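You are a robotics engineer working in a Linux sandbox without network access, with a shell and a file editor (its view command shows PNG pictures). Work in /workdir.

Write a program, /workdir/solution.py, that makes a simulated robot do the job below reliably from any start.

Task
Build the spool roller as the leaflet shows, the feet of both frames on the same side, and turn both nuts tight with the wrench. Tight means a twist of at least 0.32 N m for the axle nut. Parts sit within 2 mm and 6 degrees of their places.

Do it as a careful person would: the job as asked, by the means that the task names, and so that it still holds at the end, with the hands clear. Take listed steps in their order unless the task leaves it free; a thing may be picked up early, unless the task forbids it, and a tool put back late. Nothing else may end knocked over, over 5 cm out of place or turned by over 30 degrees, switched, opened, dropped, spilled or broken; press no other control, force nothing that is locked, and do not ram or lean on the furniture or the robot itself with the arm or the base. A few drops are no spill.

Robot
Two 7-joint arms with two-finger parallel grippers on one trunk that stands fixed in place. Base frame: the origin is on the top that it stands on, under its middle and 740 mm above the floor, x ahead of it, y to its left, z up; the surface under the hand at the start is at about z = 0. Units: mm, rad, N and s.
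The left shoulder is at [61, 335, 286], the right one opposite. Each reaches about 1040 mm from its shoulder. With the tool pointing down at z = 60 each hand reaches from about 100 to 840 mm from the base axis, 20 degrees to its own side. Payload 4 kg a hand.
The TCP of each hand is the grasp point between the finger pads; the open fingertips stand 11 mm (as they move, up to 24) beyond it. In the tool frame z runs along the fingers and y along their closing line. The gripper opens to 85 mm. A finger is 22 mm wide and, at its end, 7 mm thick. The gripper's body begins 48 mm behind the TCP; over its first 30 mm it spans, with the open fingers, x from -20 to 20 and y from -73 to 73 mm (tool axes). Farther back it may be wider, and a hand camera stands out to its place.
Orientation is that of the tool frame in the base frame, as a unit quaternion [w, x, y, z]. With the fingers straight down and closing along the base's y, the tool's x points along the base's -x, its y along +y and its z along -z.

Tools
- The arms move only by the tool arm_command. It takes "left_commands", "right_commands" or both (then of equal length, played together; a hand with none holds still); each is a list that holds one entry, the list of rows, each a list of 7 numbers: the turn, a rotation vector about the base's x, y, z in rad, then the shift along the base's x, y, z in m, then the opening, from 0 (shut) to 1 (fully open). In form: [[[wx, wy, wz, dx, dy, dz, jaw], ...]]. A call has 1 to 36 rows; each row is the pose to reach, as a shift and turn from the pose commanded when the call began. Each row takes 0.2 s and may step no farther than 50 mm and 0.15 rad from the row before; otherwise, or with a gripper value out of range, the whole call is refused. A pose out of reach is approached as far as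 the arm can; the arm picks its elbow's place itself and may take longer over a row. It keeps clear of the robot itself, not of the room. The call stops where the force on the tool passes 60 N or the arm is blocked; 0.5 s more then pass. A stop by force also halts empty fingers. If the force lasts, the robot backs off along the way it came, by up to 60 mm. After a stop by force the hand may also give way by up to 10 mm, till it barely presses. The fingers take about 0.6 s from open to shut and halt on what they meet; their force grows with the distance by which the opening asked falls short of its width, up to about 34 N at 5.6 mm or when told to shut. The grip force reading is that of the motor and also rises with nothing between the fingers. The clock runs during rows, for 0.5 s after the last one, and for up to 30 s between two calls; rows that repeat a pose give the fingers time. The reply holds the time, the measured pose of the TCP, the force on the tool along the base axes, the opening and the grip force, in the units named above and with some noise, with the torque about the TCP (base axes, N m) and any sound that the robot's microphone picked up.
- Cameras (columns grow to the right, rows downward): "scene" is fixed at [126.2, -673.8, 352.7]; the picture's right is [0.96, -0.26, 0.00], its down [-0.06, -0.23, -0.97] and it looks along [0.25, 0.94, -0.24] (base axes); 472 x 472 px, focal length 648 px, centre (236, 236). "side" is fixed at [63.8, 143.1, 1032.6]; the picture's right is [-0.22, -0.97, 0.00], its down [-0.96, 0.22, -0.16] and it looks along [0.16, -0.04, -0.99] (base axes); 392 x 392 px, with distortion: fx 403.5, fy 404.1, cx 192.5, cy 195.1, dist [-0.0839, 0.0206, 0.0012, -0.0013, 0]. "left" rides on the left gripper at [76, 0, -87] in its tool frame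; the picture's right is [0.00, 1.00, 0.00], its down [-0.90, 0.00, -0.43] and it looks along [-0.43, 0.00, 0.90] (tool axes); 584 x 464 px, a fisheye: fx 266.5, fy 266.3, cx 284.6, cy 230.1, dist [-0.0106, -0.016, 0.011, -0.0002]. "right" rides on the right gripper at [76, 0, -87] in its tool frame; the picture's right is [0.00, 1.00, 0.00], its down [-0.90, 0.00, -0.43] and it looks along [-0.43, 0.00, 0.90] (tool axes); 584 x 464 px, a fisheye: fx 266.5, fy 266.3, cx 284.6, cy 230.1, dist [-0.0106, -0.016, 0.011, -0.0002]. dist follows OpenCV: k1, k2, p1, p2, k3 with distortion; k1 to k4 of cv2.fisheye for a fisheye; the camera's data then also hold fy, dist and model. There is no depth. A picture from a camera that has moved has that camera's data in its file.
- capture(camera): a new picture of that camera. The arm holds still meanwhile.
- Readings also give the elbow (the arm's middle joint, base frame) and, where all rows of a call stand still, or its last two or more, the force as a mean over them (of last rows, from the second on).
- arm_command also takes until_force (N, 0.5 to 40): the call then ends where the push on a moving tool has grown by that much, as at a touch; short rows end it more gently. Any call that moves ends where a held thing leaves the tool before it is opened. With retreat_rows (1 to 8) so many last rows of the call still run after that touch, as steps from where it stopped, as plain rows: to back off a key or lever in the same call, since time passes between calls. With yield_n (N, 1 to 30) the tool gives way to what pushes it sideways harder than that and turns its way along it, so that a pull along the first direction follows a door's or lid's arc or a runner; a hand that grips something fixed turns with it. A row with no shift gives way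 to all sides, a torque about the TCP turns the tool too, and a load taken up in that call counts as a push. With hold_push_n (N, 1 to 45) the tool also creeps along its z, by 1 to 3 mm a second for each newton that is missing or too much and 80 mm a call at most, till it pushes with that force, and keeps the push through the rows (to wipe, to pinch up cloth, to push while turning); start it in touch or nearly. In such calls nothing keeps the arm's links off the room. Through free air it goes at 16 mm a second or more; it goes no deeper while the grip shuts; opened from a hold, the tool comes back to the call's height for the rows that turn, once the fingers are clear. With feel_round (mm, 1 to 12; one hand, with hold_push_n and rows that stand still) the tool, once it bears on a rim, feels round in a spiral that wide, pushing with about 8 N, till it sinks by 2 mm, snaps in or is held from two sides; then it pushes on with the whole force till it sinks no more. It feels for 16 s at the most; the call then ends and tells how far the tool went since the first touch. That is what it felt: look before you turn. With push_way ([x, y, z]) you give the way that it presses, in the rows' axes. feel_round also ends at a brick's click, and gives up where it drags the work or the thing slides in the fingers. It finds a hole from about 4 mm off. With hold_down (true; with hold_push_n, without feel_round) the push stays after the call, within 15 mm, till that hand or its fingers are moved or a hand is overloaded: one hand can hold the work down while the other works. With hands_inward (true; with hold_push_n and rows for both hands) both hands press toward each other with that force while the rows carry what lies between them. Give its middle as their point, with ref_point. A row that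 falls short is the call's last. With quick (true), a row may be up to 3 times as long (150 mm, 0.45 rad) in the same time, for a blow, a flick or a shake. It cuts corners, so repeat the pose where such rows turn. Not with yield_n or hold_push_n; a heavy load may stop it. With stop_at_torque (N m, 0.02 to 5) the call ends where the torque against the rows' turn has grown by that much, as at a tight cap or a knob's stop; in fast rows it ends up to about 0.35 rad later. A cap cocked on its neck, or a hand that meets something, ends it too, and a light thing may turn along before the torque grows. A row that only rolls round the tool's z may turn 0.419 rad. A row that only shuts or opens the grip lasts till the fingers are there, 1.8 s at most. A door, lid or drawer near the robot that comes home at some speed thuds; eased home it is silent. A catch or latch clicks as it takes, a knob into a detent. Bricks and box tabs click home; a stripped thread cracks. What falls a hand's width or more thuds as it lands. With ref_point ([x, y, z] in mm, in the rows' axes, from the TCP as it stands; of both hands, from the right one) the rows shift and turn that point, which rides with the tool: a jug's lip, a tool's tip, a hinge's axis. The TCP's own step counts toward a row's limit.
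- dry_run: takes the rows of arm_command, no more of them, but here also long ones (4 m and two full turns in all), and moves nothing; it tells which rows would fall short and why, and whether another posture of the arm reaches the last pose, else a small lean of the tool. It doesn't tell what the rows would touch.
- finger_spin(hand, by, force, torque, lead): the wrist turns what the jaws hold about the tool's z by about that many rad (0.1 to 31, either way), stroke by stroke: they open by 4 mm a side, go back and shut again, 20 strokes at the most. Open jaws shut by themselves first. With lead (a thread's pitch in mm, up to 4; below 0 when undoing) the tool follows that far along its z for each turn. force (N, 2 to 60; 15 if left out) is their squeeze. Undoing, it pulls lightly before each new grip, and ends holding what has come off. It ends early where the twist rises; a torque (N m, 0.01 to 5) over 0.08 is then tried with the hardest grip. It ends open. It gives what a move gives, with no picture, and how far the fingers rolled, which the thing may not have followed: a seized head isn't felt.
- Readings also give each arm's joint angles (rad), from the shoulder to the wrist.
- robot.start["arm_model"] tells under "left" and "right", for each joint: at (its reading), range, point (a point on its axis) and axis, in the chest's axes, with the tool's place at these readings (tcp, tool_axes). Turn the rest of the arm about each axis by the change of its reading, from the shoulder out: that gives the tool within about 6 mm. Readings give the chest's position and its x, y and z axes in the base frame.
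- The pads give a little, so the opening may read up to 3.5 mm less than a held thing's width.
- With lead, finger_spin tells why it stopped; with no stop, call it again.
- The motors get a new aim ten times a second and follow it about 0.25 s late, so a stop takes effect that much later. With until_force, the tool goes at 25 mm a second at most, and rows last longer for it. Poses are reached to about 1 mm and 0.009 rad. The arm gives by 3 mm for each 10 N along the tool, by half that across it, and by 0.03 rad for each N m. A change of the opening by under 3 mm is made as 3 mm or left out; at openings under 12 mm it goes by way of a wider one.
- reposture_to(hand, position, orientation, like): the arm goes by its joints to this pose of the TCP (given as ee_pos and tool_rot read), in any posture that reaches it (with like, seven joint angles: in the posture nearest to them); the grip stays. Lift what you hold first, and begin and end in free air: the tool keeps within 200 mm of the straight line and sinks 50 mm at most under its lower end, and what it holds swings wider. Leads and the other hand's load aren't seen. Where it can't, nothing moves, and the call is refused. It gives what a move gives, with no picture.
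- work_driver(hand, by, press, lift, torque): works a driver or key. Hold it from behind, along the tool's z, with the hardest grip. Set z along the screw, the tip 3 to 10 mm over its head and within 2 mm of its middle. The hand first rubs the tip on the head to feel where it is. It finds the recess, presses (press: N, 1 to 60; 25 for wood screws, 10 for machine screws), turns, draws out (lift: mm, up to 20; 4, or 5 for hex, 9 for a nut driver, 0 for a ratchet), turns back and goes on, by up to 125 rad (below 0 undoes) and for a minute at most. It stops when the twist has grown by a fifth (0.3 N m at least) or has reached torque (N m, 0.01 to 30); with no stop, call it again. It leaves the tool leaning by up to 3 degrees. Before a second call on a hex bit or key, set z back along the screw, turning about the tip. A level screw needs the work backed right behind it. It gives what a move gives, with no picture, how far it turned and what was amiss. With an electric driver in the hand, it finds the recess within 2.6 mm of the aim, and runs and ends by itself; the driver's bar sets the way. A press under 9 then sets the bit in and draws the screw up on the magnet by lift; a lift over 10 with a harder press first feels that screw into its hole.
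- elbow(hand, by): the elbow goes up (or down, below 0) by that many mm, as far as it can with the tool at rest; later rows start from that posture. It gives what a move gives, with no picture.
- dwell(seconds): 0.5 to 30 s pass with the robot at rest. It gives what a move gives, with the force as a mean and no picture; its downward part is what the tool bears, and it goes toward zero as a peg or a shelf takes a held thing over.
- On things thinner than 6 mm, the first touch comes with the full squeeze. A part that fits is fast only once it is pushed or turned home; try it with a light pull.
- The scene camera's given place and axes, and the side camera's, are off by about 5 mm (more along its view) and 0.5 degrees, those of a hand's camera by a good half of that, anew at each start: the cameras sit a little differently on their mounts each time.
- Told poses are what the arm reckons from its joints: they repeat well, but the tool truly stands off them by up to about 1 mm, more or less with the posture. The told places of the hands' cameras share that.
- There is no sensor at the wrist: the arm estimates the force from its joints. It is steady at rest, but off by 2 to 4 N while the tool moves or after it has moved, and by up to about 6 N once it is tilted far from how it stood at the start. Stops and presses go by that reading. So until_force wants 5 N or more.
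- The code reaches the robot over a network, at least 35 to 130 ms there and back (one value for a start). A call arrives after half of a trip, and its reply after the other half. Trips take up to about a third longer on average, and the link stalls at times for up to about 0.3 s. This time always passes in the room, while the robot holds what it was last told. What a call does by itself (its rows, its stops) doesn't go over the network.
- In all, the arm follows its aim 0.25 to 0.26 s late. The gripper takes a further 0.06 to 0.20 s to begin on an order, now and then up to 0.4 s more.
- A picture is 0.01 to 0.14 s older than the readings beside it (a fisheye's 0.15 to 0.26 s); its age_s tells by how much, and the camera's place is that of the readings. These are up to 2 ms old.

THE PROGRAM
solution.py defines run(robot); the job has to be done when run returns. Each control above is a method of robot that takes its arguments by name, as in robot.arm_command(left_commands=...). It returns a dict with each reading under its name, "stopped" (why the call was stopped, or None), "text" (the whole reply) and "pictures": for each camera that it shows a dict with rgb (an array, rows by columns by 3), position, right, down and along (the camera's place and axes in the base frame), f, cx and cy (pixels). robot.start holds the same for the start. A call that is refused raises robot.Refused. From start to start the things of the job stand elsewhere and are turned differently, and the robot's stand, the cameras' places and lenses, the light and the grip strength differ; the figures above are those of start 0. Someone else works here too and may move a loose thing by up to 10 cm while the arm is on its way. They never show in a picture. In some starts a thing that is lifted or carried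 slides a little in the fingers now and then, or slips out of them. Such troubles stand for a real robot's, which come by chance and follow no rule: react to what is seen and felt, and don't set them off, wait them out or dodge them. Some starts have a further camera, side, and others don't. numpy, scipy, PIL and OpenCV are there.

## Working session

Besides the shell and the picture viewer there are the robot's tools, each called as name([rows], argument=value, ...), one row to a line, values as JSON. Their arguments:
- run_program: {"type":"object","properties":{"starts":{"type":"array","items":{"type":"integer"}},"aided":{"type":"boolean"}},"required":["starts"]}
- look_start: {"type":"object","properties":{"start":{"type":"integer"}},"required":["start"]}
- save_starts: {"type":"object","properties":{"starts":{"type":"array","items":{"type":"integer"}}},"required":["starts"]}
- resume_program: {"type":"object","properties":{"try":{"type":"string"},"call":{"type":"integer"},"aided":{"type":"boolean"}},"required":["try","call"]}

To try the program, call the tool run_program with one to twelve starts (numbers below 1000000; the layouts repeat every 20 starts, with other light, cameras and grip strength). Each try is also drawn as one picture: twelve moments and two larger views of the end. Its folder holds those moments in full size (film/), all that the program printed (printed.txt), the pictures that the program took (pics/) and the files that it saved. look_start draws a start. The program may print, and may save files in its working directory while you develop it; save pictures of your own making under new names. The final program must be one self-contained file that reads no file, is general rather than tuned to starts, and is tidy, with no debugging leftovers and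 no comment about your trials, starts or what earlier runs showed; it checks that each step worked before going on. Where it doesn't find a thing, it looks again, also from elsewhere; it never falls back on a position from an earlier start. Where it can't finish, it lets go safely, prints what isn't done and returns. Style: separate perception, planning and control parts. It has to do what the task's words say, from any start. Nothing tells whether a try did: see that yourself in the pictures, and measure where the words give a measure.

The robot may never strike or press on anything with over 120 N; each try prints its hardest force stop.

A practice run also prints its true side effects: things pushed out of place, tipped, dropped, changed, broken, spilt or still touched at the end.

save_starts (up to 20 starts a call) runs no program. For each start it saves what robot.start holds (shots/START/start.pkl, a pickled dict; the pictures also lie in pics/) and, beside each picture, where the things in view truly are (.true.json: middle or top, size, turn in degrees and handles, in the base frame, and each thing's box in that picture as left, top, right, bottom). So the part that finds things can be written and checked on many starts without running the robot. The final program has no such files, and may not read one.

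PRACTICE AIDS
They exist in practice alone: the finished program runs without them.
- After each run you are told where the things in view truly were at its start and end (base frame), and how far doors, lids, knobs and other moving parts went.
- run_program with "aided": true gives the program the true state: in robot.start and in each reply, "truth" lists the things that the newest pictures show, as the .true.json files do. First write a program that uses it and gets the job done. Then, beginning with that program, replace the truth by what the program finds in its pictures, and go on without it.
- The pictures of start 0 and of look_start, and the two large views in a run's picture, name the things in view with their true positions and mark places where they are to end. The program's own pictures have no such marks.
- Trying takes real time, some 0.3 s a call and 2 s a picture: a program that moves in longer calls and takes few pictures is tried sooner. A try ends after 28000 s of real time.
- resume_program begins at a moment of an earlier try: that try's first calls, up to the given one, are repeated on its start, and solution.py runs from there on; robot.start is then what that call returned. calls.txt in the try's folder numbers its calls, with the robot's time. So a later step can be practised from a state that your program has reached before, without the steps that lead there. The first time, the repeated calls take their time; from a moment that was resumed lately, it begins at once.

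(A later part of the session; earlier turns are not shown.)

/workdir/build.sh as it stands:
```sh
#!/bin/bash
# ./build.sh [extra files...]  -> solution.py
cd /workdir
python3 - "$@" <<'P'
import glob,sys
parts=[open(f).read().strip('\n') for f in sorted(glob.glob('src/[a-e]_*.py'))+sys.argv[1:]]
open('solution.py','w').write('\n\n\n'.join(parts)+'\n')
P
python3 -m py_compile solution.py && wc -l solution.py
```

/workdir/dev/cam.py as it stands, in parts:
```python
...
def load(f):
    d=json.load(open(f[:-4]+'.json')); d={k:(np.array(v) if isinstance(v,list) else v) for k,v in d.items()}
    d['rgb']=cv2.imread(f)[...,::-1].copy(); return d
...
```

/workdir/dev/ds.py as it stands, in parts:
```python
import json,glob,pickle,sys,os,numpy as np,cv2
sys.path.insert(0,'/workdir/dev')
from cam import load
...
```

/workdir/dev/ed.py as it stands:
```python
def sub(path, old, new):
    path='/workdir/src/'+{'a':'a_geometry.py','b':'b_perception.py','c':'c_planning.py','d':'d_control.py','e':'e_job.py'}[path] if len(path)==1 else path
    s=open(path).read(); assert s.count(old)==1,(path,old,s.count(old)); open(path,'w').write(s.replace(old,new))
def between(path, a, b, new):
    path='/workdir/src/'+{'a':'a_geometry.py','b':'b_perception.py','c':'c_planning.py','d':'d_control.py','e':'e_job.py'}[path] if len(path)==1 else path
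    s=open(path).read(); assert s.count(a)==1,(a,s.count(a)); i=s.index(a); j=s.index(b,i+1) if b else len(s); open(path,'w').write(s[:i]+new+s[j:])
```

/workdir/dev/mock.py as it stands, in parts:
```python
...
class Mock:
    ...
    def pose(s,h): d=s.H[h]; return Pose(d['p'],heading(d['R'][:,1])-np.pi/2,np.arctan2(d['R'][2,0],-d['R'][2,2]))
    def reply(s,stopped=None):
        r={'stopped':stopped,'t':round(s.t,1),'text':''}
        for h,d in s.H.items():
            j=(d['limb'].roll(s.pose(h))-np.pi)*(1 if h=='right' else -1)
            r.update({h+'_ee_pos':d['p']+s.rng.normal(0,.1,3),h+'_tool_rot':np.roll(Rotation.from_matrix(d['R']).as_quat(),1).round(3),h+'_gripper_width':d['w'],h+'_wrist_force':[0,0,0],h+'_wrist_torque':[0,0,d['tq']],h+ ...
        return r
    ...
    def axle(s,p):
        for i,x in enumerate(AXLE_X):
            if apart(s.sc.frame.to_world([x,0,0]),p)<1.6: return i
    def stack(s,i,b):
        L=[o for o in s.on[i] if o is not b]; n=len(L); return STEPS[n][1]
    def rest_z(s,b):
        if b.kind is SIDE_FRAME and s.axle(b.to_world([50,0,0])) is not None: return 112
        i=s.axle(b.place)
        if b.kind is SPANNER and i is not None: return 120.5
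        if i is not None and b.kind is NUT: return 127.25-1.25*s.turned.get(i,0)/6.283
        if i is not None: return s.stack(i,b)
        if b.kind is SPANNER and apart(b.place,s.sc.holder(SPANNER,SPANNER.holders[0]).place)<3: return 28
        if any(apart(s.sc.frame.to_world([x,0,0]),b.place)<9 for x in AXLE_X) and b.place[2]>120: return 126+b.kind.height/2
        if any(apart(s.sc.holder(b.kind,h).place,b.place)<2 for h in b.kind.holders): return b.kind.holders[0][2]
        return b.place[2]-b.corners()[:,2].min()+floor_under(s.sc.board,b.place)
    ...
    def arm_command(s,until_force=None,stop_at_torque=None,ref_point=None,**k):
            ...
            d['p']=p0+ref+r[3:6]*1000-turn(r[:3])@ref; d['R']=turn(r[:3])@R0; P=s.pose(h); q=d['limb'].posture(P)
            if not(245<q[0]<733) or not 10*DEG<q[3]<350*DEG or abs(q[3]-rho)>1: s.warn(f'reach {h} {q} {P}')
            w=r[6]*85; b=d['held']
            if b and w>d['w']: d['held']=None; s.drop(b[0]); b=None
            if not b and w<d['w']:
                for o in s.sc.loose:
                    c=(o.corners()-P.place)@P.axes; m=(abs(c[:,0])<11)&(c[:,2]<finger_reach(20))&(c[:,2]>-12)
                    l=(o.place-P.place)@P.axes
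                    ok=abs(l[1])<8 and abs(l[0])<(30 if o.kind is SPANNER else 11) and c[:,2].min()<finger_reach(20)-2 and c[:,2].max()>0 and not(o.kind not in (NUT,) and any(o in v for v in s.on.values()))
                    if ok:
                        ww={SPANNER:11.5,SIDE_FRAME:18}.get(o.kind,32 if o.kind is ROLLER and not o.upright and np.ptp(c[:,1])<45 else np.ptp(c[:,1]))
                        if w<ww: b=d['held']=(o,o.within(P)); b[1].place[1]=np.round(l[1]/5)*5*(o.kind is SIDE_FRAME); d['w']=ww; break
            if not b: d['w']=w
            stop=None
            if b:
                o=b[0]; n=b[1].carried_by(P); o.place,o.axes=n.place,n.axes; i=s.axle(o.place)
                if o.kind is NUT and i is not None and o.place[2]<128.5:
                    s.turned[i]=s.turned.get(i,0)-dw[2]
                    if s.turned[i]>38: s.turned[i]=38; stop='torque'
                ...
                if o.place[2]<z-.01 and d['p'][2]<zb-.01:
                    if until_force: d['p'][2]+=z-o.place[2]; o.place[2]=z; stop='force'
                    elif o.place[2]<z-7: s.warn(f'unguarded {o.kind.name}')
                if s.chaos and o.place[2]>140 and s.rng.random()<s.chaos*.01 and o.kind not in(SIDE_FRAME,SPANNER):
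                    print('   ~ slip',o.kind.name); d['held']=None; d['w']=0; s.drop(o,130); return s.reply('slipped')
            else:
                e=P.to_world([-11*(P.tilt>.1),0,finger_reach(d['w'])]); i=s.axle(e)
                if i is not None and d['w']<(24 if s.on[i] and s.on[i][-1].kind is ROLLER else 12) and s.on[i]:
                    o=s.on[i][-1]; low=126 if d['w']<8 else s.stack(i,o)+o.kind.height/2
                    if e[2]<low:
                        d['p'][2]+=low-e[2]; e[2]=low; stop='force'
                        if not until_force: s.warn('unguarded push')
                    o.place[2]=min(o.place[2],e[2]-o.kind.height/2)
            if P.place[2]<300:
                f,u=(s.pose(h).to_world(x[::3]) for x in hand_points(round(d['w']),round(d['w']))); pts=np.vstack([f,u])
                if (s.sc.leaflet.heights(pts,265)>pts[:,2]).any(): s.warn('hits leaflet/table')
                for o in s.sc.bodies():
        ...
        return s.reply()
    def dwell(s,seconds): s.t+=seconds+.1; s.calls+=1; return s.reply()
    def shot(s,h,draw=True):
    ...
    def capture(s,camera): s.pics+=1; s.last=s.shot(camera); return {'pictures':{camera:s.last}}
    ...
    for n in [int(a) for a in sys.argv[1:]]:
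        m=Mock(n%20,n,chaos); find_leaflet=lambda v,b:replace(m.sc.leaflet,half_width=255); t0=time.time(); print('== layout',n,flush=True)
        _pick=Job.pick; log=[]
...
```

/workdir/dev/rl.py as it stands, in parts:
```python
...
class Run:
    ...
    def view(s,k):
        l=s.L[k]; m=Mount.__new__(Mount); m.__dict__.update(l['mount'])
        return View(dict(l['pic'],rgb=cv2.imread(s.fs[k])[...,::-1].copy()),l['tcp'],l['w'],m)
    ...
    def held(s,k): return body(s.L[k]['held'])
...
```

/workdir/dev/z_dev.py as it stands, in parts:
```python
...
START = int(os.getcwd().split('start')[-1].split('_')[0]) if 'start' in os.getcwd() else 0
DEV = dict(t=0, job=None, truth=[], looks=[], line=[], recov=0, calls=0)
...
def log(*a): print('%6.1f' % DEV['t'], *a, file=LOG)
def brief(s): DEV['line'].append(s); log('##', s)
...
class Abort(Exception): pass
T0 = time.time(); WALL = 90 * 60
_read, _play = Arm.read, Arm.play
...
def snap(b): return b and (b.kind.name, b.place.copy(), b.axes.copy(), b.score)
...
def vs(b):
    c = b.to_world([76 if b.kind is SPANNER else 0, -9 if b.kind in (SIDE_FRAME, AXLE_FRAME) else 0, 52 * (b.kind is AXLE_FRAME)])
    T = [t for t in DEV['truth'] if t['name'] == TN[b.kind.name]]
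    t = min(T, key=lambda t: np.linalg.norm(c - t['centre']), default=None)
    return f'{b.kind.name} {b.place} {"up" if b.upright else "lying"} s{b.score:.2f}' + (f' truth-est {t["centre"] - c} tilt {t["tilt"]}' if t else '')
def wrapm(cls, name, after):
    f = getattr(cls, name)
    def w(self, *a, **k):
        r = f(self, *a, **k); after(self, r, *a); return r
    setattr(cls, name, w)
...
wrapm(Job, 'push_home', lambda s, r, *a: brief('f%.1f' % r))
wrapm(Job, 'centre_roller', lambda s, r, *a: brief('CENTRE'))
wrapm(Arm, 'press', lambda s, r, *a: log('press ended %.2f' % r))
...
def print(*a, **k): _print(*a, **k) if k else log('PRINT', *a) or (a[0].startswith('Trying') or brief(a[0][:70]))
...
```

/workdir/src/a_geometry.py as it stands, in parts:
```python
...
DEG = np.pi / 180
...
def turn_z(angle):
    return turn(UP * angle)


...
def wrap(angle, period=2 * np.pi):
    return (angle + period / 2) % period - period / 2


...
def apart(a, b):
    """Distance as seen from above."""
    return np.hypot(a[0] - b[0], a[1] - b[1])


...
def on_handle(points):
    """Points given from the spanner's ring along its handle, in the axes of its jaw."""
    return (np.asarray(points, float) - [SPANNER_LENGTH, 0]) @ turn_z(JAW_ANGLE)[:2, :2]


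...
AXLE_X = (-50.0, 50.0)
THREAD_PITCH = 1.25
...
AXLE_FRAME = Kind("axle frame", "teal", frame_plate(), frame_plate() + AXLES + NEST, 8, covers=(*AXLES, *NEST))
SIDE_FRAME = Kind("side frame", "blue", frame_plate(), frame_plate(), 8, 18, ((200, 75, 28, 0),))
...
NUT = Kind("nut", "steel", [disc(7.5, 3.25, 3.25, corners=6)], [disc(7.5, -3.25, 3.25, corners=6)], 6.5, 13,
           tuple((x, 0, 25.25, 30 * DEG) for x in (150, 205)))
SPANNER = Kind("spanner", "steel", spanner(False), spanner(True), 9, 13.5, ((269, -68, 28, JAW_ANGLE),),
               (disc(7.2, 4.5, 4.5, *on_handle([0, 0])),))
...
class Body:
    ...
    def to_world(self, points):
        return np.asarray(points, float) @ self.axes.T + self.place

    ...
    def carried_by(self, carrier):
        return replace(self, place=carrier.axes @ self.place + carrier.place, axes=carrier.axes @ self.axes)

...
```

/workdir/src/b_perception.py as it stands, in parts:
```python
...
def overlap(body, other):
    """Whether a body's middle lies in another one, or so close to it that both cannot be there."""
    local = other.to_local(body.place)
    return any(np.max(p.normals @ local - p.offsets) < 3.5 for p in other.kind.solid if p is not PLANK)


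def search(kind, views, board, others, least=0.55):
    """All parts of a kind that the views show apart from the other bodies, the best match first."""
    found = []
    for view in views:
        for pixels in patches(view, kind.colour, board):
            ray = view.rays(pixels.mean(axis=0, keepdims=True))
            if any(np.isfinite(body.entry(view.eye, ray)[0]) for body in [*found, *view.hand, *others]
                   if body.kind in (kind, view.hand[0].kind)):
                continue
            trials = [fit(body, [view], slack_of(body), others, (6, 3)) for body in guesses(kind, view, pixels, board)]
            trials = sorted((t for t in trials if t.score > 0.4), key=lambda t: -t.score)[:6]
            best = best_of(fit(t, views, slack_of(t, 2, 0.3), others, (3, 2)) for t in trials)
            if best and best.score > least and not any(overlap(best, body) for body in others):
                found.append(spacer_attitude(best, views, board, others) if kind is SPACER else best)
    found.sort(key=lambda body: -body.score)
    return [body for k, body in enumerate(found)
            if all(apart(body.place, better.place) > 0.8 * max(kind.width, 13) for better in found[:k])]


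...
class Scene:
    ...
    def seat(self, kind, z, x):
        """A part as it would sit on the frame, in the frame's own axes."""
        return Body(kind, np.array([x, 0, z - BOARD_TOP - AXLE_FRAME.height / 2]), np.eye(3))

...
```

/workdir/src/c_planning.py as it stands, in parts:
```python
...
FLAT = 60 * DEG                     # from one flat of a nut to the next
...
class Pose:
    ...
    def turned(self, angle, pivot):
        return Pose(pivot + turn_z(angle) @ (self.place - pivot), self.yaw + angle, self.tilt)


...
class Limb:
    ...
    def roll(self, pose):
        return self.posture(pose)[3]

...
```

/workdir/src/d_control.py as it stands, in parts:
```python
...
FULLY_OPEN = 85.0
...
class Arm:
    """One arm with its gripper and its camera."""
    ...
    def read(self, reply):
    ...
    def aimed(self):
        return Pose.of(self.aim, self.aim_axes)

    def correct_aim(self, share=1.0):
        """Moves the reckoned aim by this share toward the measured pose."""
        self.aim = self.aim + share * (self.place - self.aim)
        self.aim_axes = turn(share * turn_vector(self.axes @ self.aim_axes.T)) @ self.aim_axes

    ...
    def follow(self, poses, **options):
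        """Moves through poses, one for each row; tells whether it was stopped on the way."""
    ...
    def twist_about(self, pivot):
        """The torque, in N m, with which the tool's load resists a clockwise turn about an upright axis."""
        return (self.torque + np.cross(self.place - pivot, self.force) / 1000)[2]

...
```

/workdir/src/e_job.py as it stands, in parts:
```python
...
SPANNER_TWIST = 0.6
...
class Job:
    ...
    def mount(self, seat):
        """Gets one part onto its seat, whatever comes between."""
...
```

```bash
cd /workdir && cat > /tmp/e1.py <<'E'
import sys; sys.path.insert(0,'/workdir/dev')
from ed import *
sub('b','''            if best and best.score > least and not any(overlap(best, body) for body in others):
''','''            if best and kind.colour == "steel" and (best.shown < 0.6 or np.linalg.norm(view.eye - best.place) > 375):
                continue        # grey things are easily mistaken from afar
            if best and best.score > least and not any(overlap(best, body) for body in others):
''')
# mock
m='/workdir/dev/mock.py'
sub(m,'''                    ok=abs(l[1])<8 and abs(l[0])<(30 if o.kind is SPANNER else 11)''','''                    if o.kind is SPANNER: l=(o.to_world([*on_handle([92,0]),0])-P.place)@P.axes
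                    ok=abs(l[1])<8 and abs(l[0])<11''')
sub(m,'{SPANNER:11.5,','{SPANNER:13.2,')
sub(m,"if b.kind is SPANNER and i is not None: return 120.5","if b.kind is SPANNER and any(apart(s.sc.frame.to_world([x,0,0]),b.place)<20 for x in AXLE_X): return 119")
sub(m,'''if i is not None and b.kind is NUT: return 127.25-1.25*s.turned.get(i,0)/6.283''','''if i is not None and b.kind is NUT: return 127.25-1.25*s.turned.get(i,0)/6.283
        if i is None and b.kind is NUT and b.place[2]>120 and any(apart(s.sc.frame.to_world([x,0,0]),b.place)<9 for x in AXLE_X): return 129.25''')
sub(m,'''low=126 if d['w']<8 else s.stack(i,o)+o.kind.height/2''','''low=126 if d['w']<8 else (s.rest_z(o) if o.kind is NUT else s.stack(i,o))+o.kind.height/2''')
sub(m,'''    def dwell(s,seconds)''','''    def finger_spin(s,hand,by,force=15,lead=0,torque=None):
        d=s.H[hand]; i=s.axle(d['p']); s.calls+=1; s.t+=by*4
        if i is None or not s.on[i] or s.on[i][-1].kind is not NUT: return s.reply('the grip shut on nothing')
        o=s.on[i][-1]; t=min(by,38-s.turned.get(i,0)); s.turned[i]=s.turned.get(i,0)+t; o.place[2]=s.rest_z(o); d['p'][2]-=t*lead/6.283; d['w']=21.
        P=s.pose(hand); d['R']=turn_z(1.5-d['limb'].roll(P))@d['R']
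        return s.reply('it turns too hard, or the strokes slip' if t<by else None)
    def dwell(s,seconds)''')
E
python3 /tmp/e1.py && cd dev && (timeout 500 python3 mock.py 4 > /tmp/m1.txt 2>&1 &  timeout 500 python3 mock.py 13 > /tmp/m2.txt 2>&1; wait; cat /tmp/m1.txt /tmp/m2.txt)
```

```text
== layout 4
   fail spacer [186.43 108.14   4.  ] [0. 0. 1.] [187. 108.   4.]
Trying again: found no way to take the spacer.
   fail spacer [185.02 189.57   4.  ] [0. 0. 1.] [186. 189.   4.]
Trying again: found no way to take the spacer.
   fail spacer [186.46 108.08   4.  ] [0. 0. 1.] [187. 108.   4.]
Trying again: found no way to take the spacer.
   fail spacer [192.93 170.98   6.5 ] [0.99 0.15 0.  ] [186. 189.   4.]
Trying again: found no way to take the spacer.
   fail spacer [185.27 189.02   4.  ] [0. 0. 1.] [186. 189.   4.]
Trying again: found no way to take the spacer.
The spool roller is built and both nuts are tight.
   r:spac i0.4>0.4 h0.1 r:spac i0.6>0.6 h0.3 r:bear i0.2>0.2 h91.5 r:bear i0.2>0.2 h91.7 l:roll i0.3>0.3 h0.8 l:roll i0.3>0.3 h0.6 l:bear i0.1>0.1 h29.1 l:bear/-8 i0.2>0.2 h28.6 r:spac* r:spac* r:spac* r:spac* r:spac i0.4>0.4 h-0.0 r:spac i0.3>0.3 h0.1 r:side i0.5>0.5 h0.5 l:nut i0.1>0.1 l:nut i0.2>0.2 l:span
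   t 1149 calls 496 pics 73 cpu 107 [[26, 34, 65, 96, 104, 112, 120], [26, 34, 65, 96, 104, 112, 120]] {0: np.float64(0.6000000000000002), 1: np.float64(0.6400430639112797)}
== layout 13
The spool roller is built and both nuts are tight.
   r:spac i0.4>0.4 h0.3 r:spac i0.3>0.3 h0.2 r:bear i0.1>0.1 h91.8 r:bear i0.1>0.1 h91.4 r:roll i0.1>0.1 h0.5 r:roll i0.1>0.1 h0.8 r:bear i0.1>0.1 h28.9 r:bear i0.2>0.2 h29.0 r:spac/-8 i0.5>0.5 h-0.2 r:spac i0.6>0.6 h0.1 r:side i0.2>0.2 h0.9 l:nut i0.1>0.1 l:nut i0.1>0.1 l:span
   t 958 calls 412 pics 59 cpu 71 [[26, 34, 65, 96, 104, 112, 120], [26, 34, 65, 96, 104, 112, 120]] {0: np.float64(0.6000486568482702), 1: np.float64(0.6000000000000001)}
```

```bash
cd /workdir && cat > /tmp/e1.py <<'E'
import sys; sys.path.insert(0,'/workdir/dev')
from ed import *
z='/workdir/dev/z_dev.py'
sub(z,"c = b.to_world([76 if b.kind is SPANNER else 0, -9 if b.kind in (SIDE_FRAME, AXLE_FRAME) else 0, 52 * (b.kind is AXLE_FRAME)])",
"c = b.to_world([*on_handle([76.5, 0]), 0] if b.kind is SPANNER else [0, -9 if b.kind in (SIDE_FRAME, AXLE_FRAME) else 0, 52 * (b.kind is AXLE_FRAME)])")
sub(z,"WALL = 90 * 60","WALL = 125 * 60")
sub(z,"wrapm(Job, 'centre_roller'","""wrapm(Job, 'feel_tip', lambda s, r, g: log('feel_tip %.2f' % (r.place[2] - g.place[2])))
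wrapm(Job, 'feel_nut', lambda s, r, *a: brief('n-' if r is None else 'n%.1f' % r))
wrapm(Arm, 'spin_down', lambda s, r, a: log('spin', a, DEV['reply']['text'][:400].split('\\n')[0], '|', s.stopped) or brief('spin%.0f%s' % (a, 'S' if r else '')))
wrapm(Job, 'stroke', lambda s, r, *a: brief('TIGHT' if r else 'flat'))
wrapm(Job, 'centre_roller'""")
E
python3 /tmp/e1.py
cat > dev/y2.py <<'E'
# ---- spanner experiment
def facts(tag):
    arm = DEV['job'].arm; r = arm.robot.capture(camera=arm.side); tr = r.get('truth') or []; tr = tr['things'] if isinstance(tr, dict) else tr
    DEV['looks'].append(dict(DEV['looks'][-1], side=arm.side, t=DEV['t'], why='facts ' + tag, tcp=arm.place, w=arm.width, pic={k: v for k, v in r['pictures'][arm.side].items() if k != 'rgb'}, mount=dict(arm.mount.__dict__), truth=tr, held=snap(arm.held)))
    log('FACTS', len(DEV['looks']) - 1, tag, ' '.join('%s%s y%.1f t%.1f' % (t['name'].split()[-1 if 'nut' in t['name'] else 0], np.array(t['centre']), t['yaw'], t['tilt']) for t in tr if t['name'] in ('axle nut', 'spanner', 'axle frame') or 'board' in t['name'] or 'jig' in t['name']))
def _spin_down(self, angle):
    facts('before spin')
    kw = [dict(force=6.0), dict(force=10.0, torque=0.06), dict(force=4.0, torque=0.03)][START % 3]
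    self.read(self.robot.finger_spin(hand=self.side, by=float(min(angle, 31)), lead=THREAD_PITCH, **kw))
    self.correct_aim(); self.opening = min(self.width, FULLY_OPEN)
    log('spin', kw, angle, repr(self.stopped), [l for l in DEV['reply']['text'].split('\n') if not l.startswith(('left_', 'right_', 'chest', 'truth'))]); facts('after spin')
    st = self.stopped or ''
    import re
    brief('spin%.0f' % angle + (('S' + ''.join(re.findall(r'([\d.]+) N m', st)[:1])) if st else ''))
    return bool(st) and 'nothing' not in st
Arm.spin_down = _spin_down
wrapm(Arm, 'spin', lambda s, r, a: facts('after own spin %.2f' % a))
def _stroke(self, pivot):
    arm, start = self.arm, self.arm.aimed
    limit = [0.9, 1.3, 2.0][START // 3 % 3] if self.tight else SPANNER_TWIST
    free = arm.twist_about(pivot); f0 = arm.force; facts('stroke start, pivot %s' % pivot); top = 0
    for k, angle in enumerate(np.arange(0.04, FLAT + 0.08, 0.04)):
        arm.follow([start.turned(-angle, pivot)] * 2)
        tw = arm.twist_about(pivot) - free; top = max(top, tw)
        log('STEP %.2f twist %.2f lag %.3f dF %s' % (angle, tw, wrap(arm.pose.yaw - arm.aimed.yaw), arm.force - f0))
        if k % 4 == 3 or tw > 0.25: facts('step')
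        tight = tw > limit or (top > 0.8 and tw < top - 0.3)
        if tight: break
    arm.follow([start.turned((0.12 if tight else 0.06) - angle, pivot)] * 2)
    log('UNLOADED twist %.2f' % (arm.twist_about(pivot) - free)); facts('unloaded')
    brief('%s%.2f@%.2f' % ('TIGHT' if tight else 'flat', top, angle))
    DEV['strokes'] = DEV.get('strokes', 0) + 1
    if DEV['strokes'] > 9: raise Abort()
    return tight or top > 0.8
Job.stroke = _stroke
wrapm(Job, 'tighten', lambda s, r, *a: facts('after tighten'))
wrapm(Job, 'hover', lambda s, r, seat: seat.kind is SPANNER and (log('jaw goal', s.arm.held.carried_by(r).place, s.arm.held.carried_by(r).yaw / DEG) or facts('hover')))
wrapm(Job, 'pick', lambda s, r, part, g: part.kind is SPANNER and (log('spanner believed', vs(s.arm.held.carried_by(s.arm.pose)), s.arm.held.carried_by(s.arm.pose).yaw / DEG) or facts('picked')))
wrapm(Job, 'tighten_both', lambda s, r: facts('laid down'))
_withdraw = Job.withdraw
def _wd(self):
    pickle.dump(DEV['looks'], open('looks.pkl', 'wb')); _withdraw(self)
Job.withdraw = _wd
E
python3 - <<'E'
import pickle
L=pickle.load(open('/workdir/runs/011_start140/looks.pkl','rb'))
print(L[-1]['truth'])
E
```

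```text
[{'name': 'axle spacer', 'centre': [305.0, 160.0, 104.0], 'size': [13.0, 13.0, 8.0], 'yaw': -135.0, 'tilt': 180, 'foot_top_z': [100.0, 108.0]}, {'name': 'axle spacer', 'centre': [305.0, 59.0, 26.0], 'size': [13.0, 13.0, 8.0], 'yaw': 125.0, 'tilt': 0, 'foot_top_z': [22.0, 30.0]}, {'name': 'skate bearing', 'centre': [305.0, 60.0, 96.0], 'size': [22.0, 22.0, 7.0], 'yaw': -90.0, 'tilt': 0, 'foot_top_z': [93.0, 100.0]}, {'name': 'skate bearing', 'centre': [305.0, 160.0, 96.0], 'size': [22.0, 22.0, 7.0], 'yaw': -104.0, 'tilt': 0, 'foot_top_z': [93.0, 100.0]}, {'name': 'flanged roller', 'centre': [305.0, 60.0, 65.0], 'size': [36.0, 36.0, 68.0], 'yaw': -43.0, 'tilt': 0, 'foot_top_z': [31.0, 99.0]}, {'name': 'axle spacer', 'centre': [305.0, 60.0, 104.0], 'size': [13.0, 13.0, 8.0], 'yaw': 165.0, 'tilt': 180, 'foot_top_z': [100.0, 108.0]}, {'name': 'axle spacer', 'centre': [305.0, 160.0, 26.0], 'size': [13.0, 13.0, 8.0], 'yaw': 159.0, 'tilt': 0, 'foot_top_z': [22.0, 30.0]}, {'name': 'skate bearing', 'centre': [305.0, 60.0, 33.0], 'size': [22.0, 22.0, 7.0], 'yaw': -91.0, 'tilt': 0, 'foot_top_z': [30.0, 37.0]}, {'name': 'skate bearing', 'centre': [305.0, 160.0, 33.0], 'size': [22.0, 22.0, 7.0], 'yaw': -74.0, 'tilt': 0, 'foot_top_z': [30.0, 37.0]}, {'name': 'flanged roller', 'centre': [305.0, 160.0, 65.0], 'size': [36.0, 36.0, 68.0], 'yaw': 171.0, 'tilt': 0, 'foot_top_z': [31.0, 99.0]}, {'name': 'side frame', 'centre': [296.0, 110.0, 112.0], 'size': [144.0, 46.0, 8.0], 'yaw': -90.0, 'tilt': 4, 'foot_top_z': [106.0, 117.0]}, {'name': 'axle nut', 'centre': [305.0, 160.0, 120.0], 'size': [13.0, 15.0, 6.0], 'yaw': 142.0, 'tilt': 0, 'foot_top_z': [117.0, 123.0]}, {'name': 'axle nut', 'centre': [305.0, 60.0, 122.0], 'size': [13.0, 15.0, 6.0], 'yaw': 90.0, 'tilt': 0, 'foot_top_z': [119.0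, 126.0]}, {'name': 'spanner', 'centre': [238.0, -85.0, 28.0], 'size': [174.0, 30.0, 9.0], 'yaw': -90.0, 'tilt': 2, 'foot_top_z': [23.0, 33.0], 'handles': [[237.0, -86.0, 28.0]]}, {'name': 'axle frame', 'centre': [296.0, 110.0, 70.0], 'size': [144.0, 46.0, 112.0], 'yaw': -90.0, 'tilt': 0, 'foot_top_z': [14.0, 126.0]}, {'name': 'roller kit board', 'centre': [305.0, 110.0, 13.0], 'size': [600.0, 220.0, 26.0], 'yaw': -90.0, 'tilt': 0, 'foot_top_z': [0.0, 26.0]}]
```

```bash
cd /workdir && cat dev/ds.py | head -20; mkdir -p /tmp/mk/start13 && cd /tmp/mk/start13 && cat > /tmp/mk/h.py <<'E'
import sys; sys.path.insert(0,'/workdir/dev')
import mock
from mock import *
S=mock.S
m=Mock(13,13,0); S['find_leaflet']=lambda v,b:replace(m.sc.leaflet,half_width=255)
for f in sys.argv[1:]: exec(open('/workdir/dev/'+f).read(),S)
S['run'](m)
E
timeout 550 python3 /tmp/mk/h.py z_dev.py y2.py; tail -30 log.txt | cut -c1-200
```

```text
import json,glob,pickle,sys,os,numpy as np,cv2
sys.path.insert(0,'/workdir/dev')
from cam import load
np.set_printoptions(precision=2,suppress=True,linewidth=200)
def src(g,parts='ab'):
    for f in sorted(glob.glob('/workdir/src/[%s]_*.py'%parts)): exec(compile(open(f).read(),f,'exec'),g)
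def views008(S,st,run='008'):
    d=f'/workdir/runs/{run}_start{st}'
    caps=[json.loads(l) for l in open(d+'/caps.jsonl')]
    fs=sorted(glob.glob(d+'/pics/*_right.png'))[1:]
    m=S['Mount'](load(fs[0]),np.array(caps[0]['p']),np.array(caps[0]['R']))
    V=[S['View'](load(f),c['p'],c['w'],m) for c,f in zip(caps,fs)]
    tr={}
    if os.path.exists(d+'/truth.pkl'):
        for t in pickle.load(open(d+'/truth.pkl','rb')):
            for x in (t or []): tr[(x['name'],tuple(x['centre']))]=x
    return m,V,list(tr.values())
def draw(S,view,bodies,scale=3,others=(),crop=None):
    im=cv2.resize(view.rgb[...,::-1].copy(),None,fx=scale,fy=scale,interpolation=cv2.INTER_CUBIC)
    for b in bodies:
found14 |rspac h0.3 |rspac h0.2 |rbear h91.8 f-0.3 |rbear h91.4 f-0.1 |rroll h0.5 f-0.2 |rroll h0.8 f-0.3 |rbear h28.9 f-0.1 |rbear h29.0 f-0.2 |rspac/-8 h-0.2 |rspac h0.1 |rside h0.8 |lnut n6.8 spin38 n0.7 spin8S n0.5 |lnut n6.6 spin37 n0.7 spin7S n0.5 |lspan TIGHT0.60@0.60 flat1.12@1.12 The spool roller is built and both nuts are tight. t=971 wall=68
 944.8 l tighten<tighten_both<attempt<<genexpr> [ 197.16 -100.44  134.5 ] y-169.3 t0.0 r263 d [-0.2  0.2  0.1] F [0. 0. 0.] T [0.   0.   0.96] w 13.2   W67
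 944.8 STEP 0.96 twist 0.96 lag -0.001 dF [0. 0. 0.]
 944.8 FACTS 106 step 
 945.8 l tighten<tighten_both<attempt<<genexpr> [196.75 -98.38 134.46] y-171.6 t0.0 r261 d [-0.2 -0.   0.1] F [0. 0. 0.] T [0. 0. 1.] w 13.2   W67
 945.8 STEP 1.00 twist 1.00 lag -0.001 dF [0. 0. 0.]
 945.8 FACTS 107 step 
 946.8 l tighten<tighten_both<attempt<<genexpr> [196.55 -96.08 134.46] y-173.9 t0.0 r258 d [-0.1 -0.1  0.1] F [0. 0. 0.] T [0.   0.   1.04] w 13.2   W67
 946.8 STEP 1.04 twist 1.04 lag -0.001 dF [0. 0. 0.]
 946.8 FACTS 108 step 
 947.8 l tighten<tighten_both<attempt<<genexpr> [196.5  -93.8  134.51] y-176.2 t0.0 r256 d [ 0.  -0.1  0.2] F [0. 0. 0.] T [0.   0.   1.08] w 13.2   W67
 947.8 STEP 1.08 twist 1.08 lag -0.001 dF [0. 0. 0.]
 947.8 FACTS 109 step 
 948.8 l tighten<tighten_both<attempt<<genexpr> [196.29 -91.38 134.35] y-178.5 t0.0 r254 d [-0.  -0.1  0. ] F [0. 0. 0.] T [0.   0.   1.12] w 13.2   W67
 948.8 STEP 1.12 twist 1.12 lag -0.001 dF [0. 0. 0.]
 948.8 FACTS 110 step 
 949.8 l tighten<tighten_both<attempt<<genexpr> [196.45 -94.96 134.39] y-175.1 t0.0 r257 d [-0.1 -0.1  0. ] F [0. 0. 0.] T [0.   0.   1.06] w 13.2   W67
 949.8 UNLOADED twist 1.06
 949.8 FACTS 111 unloaded 
 949.8 ## flat1.12@1.12
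 951.6 l tighten<tighten_both<attempt<<genexpr> [ 180.51 -100.59  134.31] y-175.1 t0.0 r259 d [-0.1  0.1 -0. ] F [0. 0. 0.] T [0. 0. 0.] w 13.2   W67
 952.8 l go<rise<clear_axle<tighten [ 180.42 -100.68  164.18] y-175.1 t0.0 r259 d [-0.1 -0.   0.1] F [0. 0. 0.] T [0. 0. 0.] w 13.2   W67
 952.8 FACTS 112 after tighten 
 956.8 l travel<put<lay_down<tighten_both [ 187.62 -251.99  125.44] y-269.8 t0.0 r168 d [-0.  0.  0.] F [0. 0. 0.] T [0. 0. 0.] w 13.2   W68
 961.2 l touch<put<lay_down<tighten_both [ 187.69 -252.     43.37] y-269.8 t0.0 r168 d [0.1 0.  1.9] F [0. 0. 0.] T [0. 0. 0.] w 13.2 force  W68
 962.0 l nudge<grip<release<put [ 187.77 -251.91   43.39] y-269.8 t0.0 r168 d [0.1 0.1 0. ] F [0. 0. 0.] T [0. 0. 0.] w 22.784   W68
 963.6 l go<rise<put<lay_down [ 187.61 -252.06   88.46] y-269.8 t0.0 r168 d [-0.1 -0.1  0.1] F [0. 0. 0.] T [0. 0. 0.] w 22.784   W68
 963.6 FACTS 113 laid down 
 963.6 PRINT The spool roller is built and both nuts are tight.
 963.6 ## The spool roller is built and both nuts are tight.
 970.8 l rest<withdraw<run<run [329.03 524.55 520.06] y-145.0 t0.0 r180 d [0.  0.1 0.1] F [0. 0. 0.] T [0. 0. 0.] w 22.784   W68
```

```bash
cd /workdir && ./build.sh dev/z_dev.py dev/y2.py
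```

```text
2008 solution.py
```

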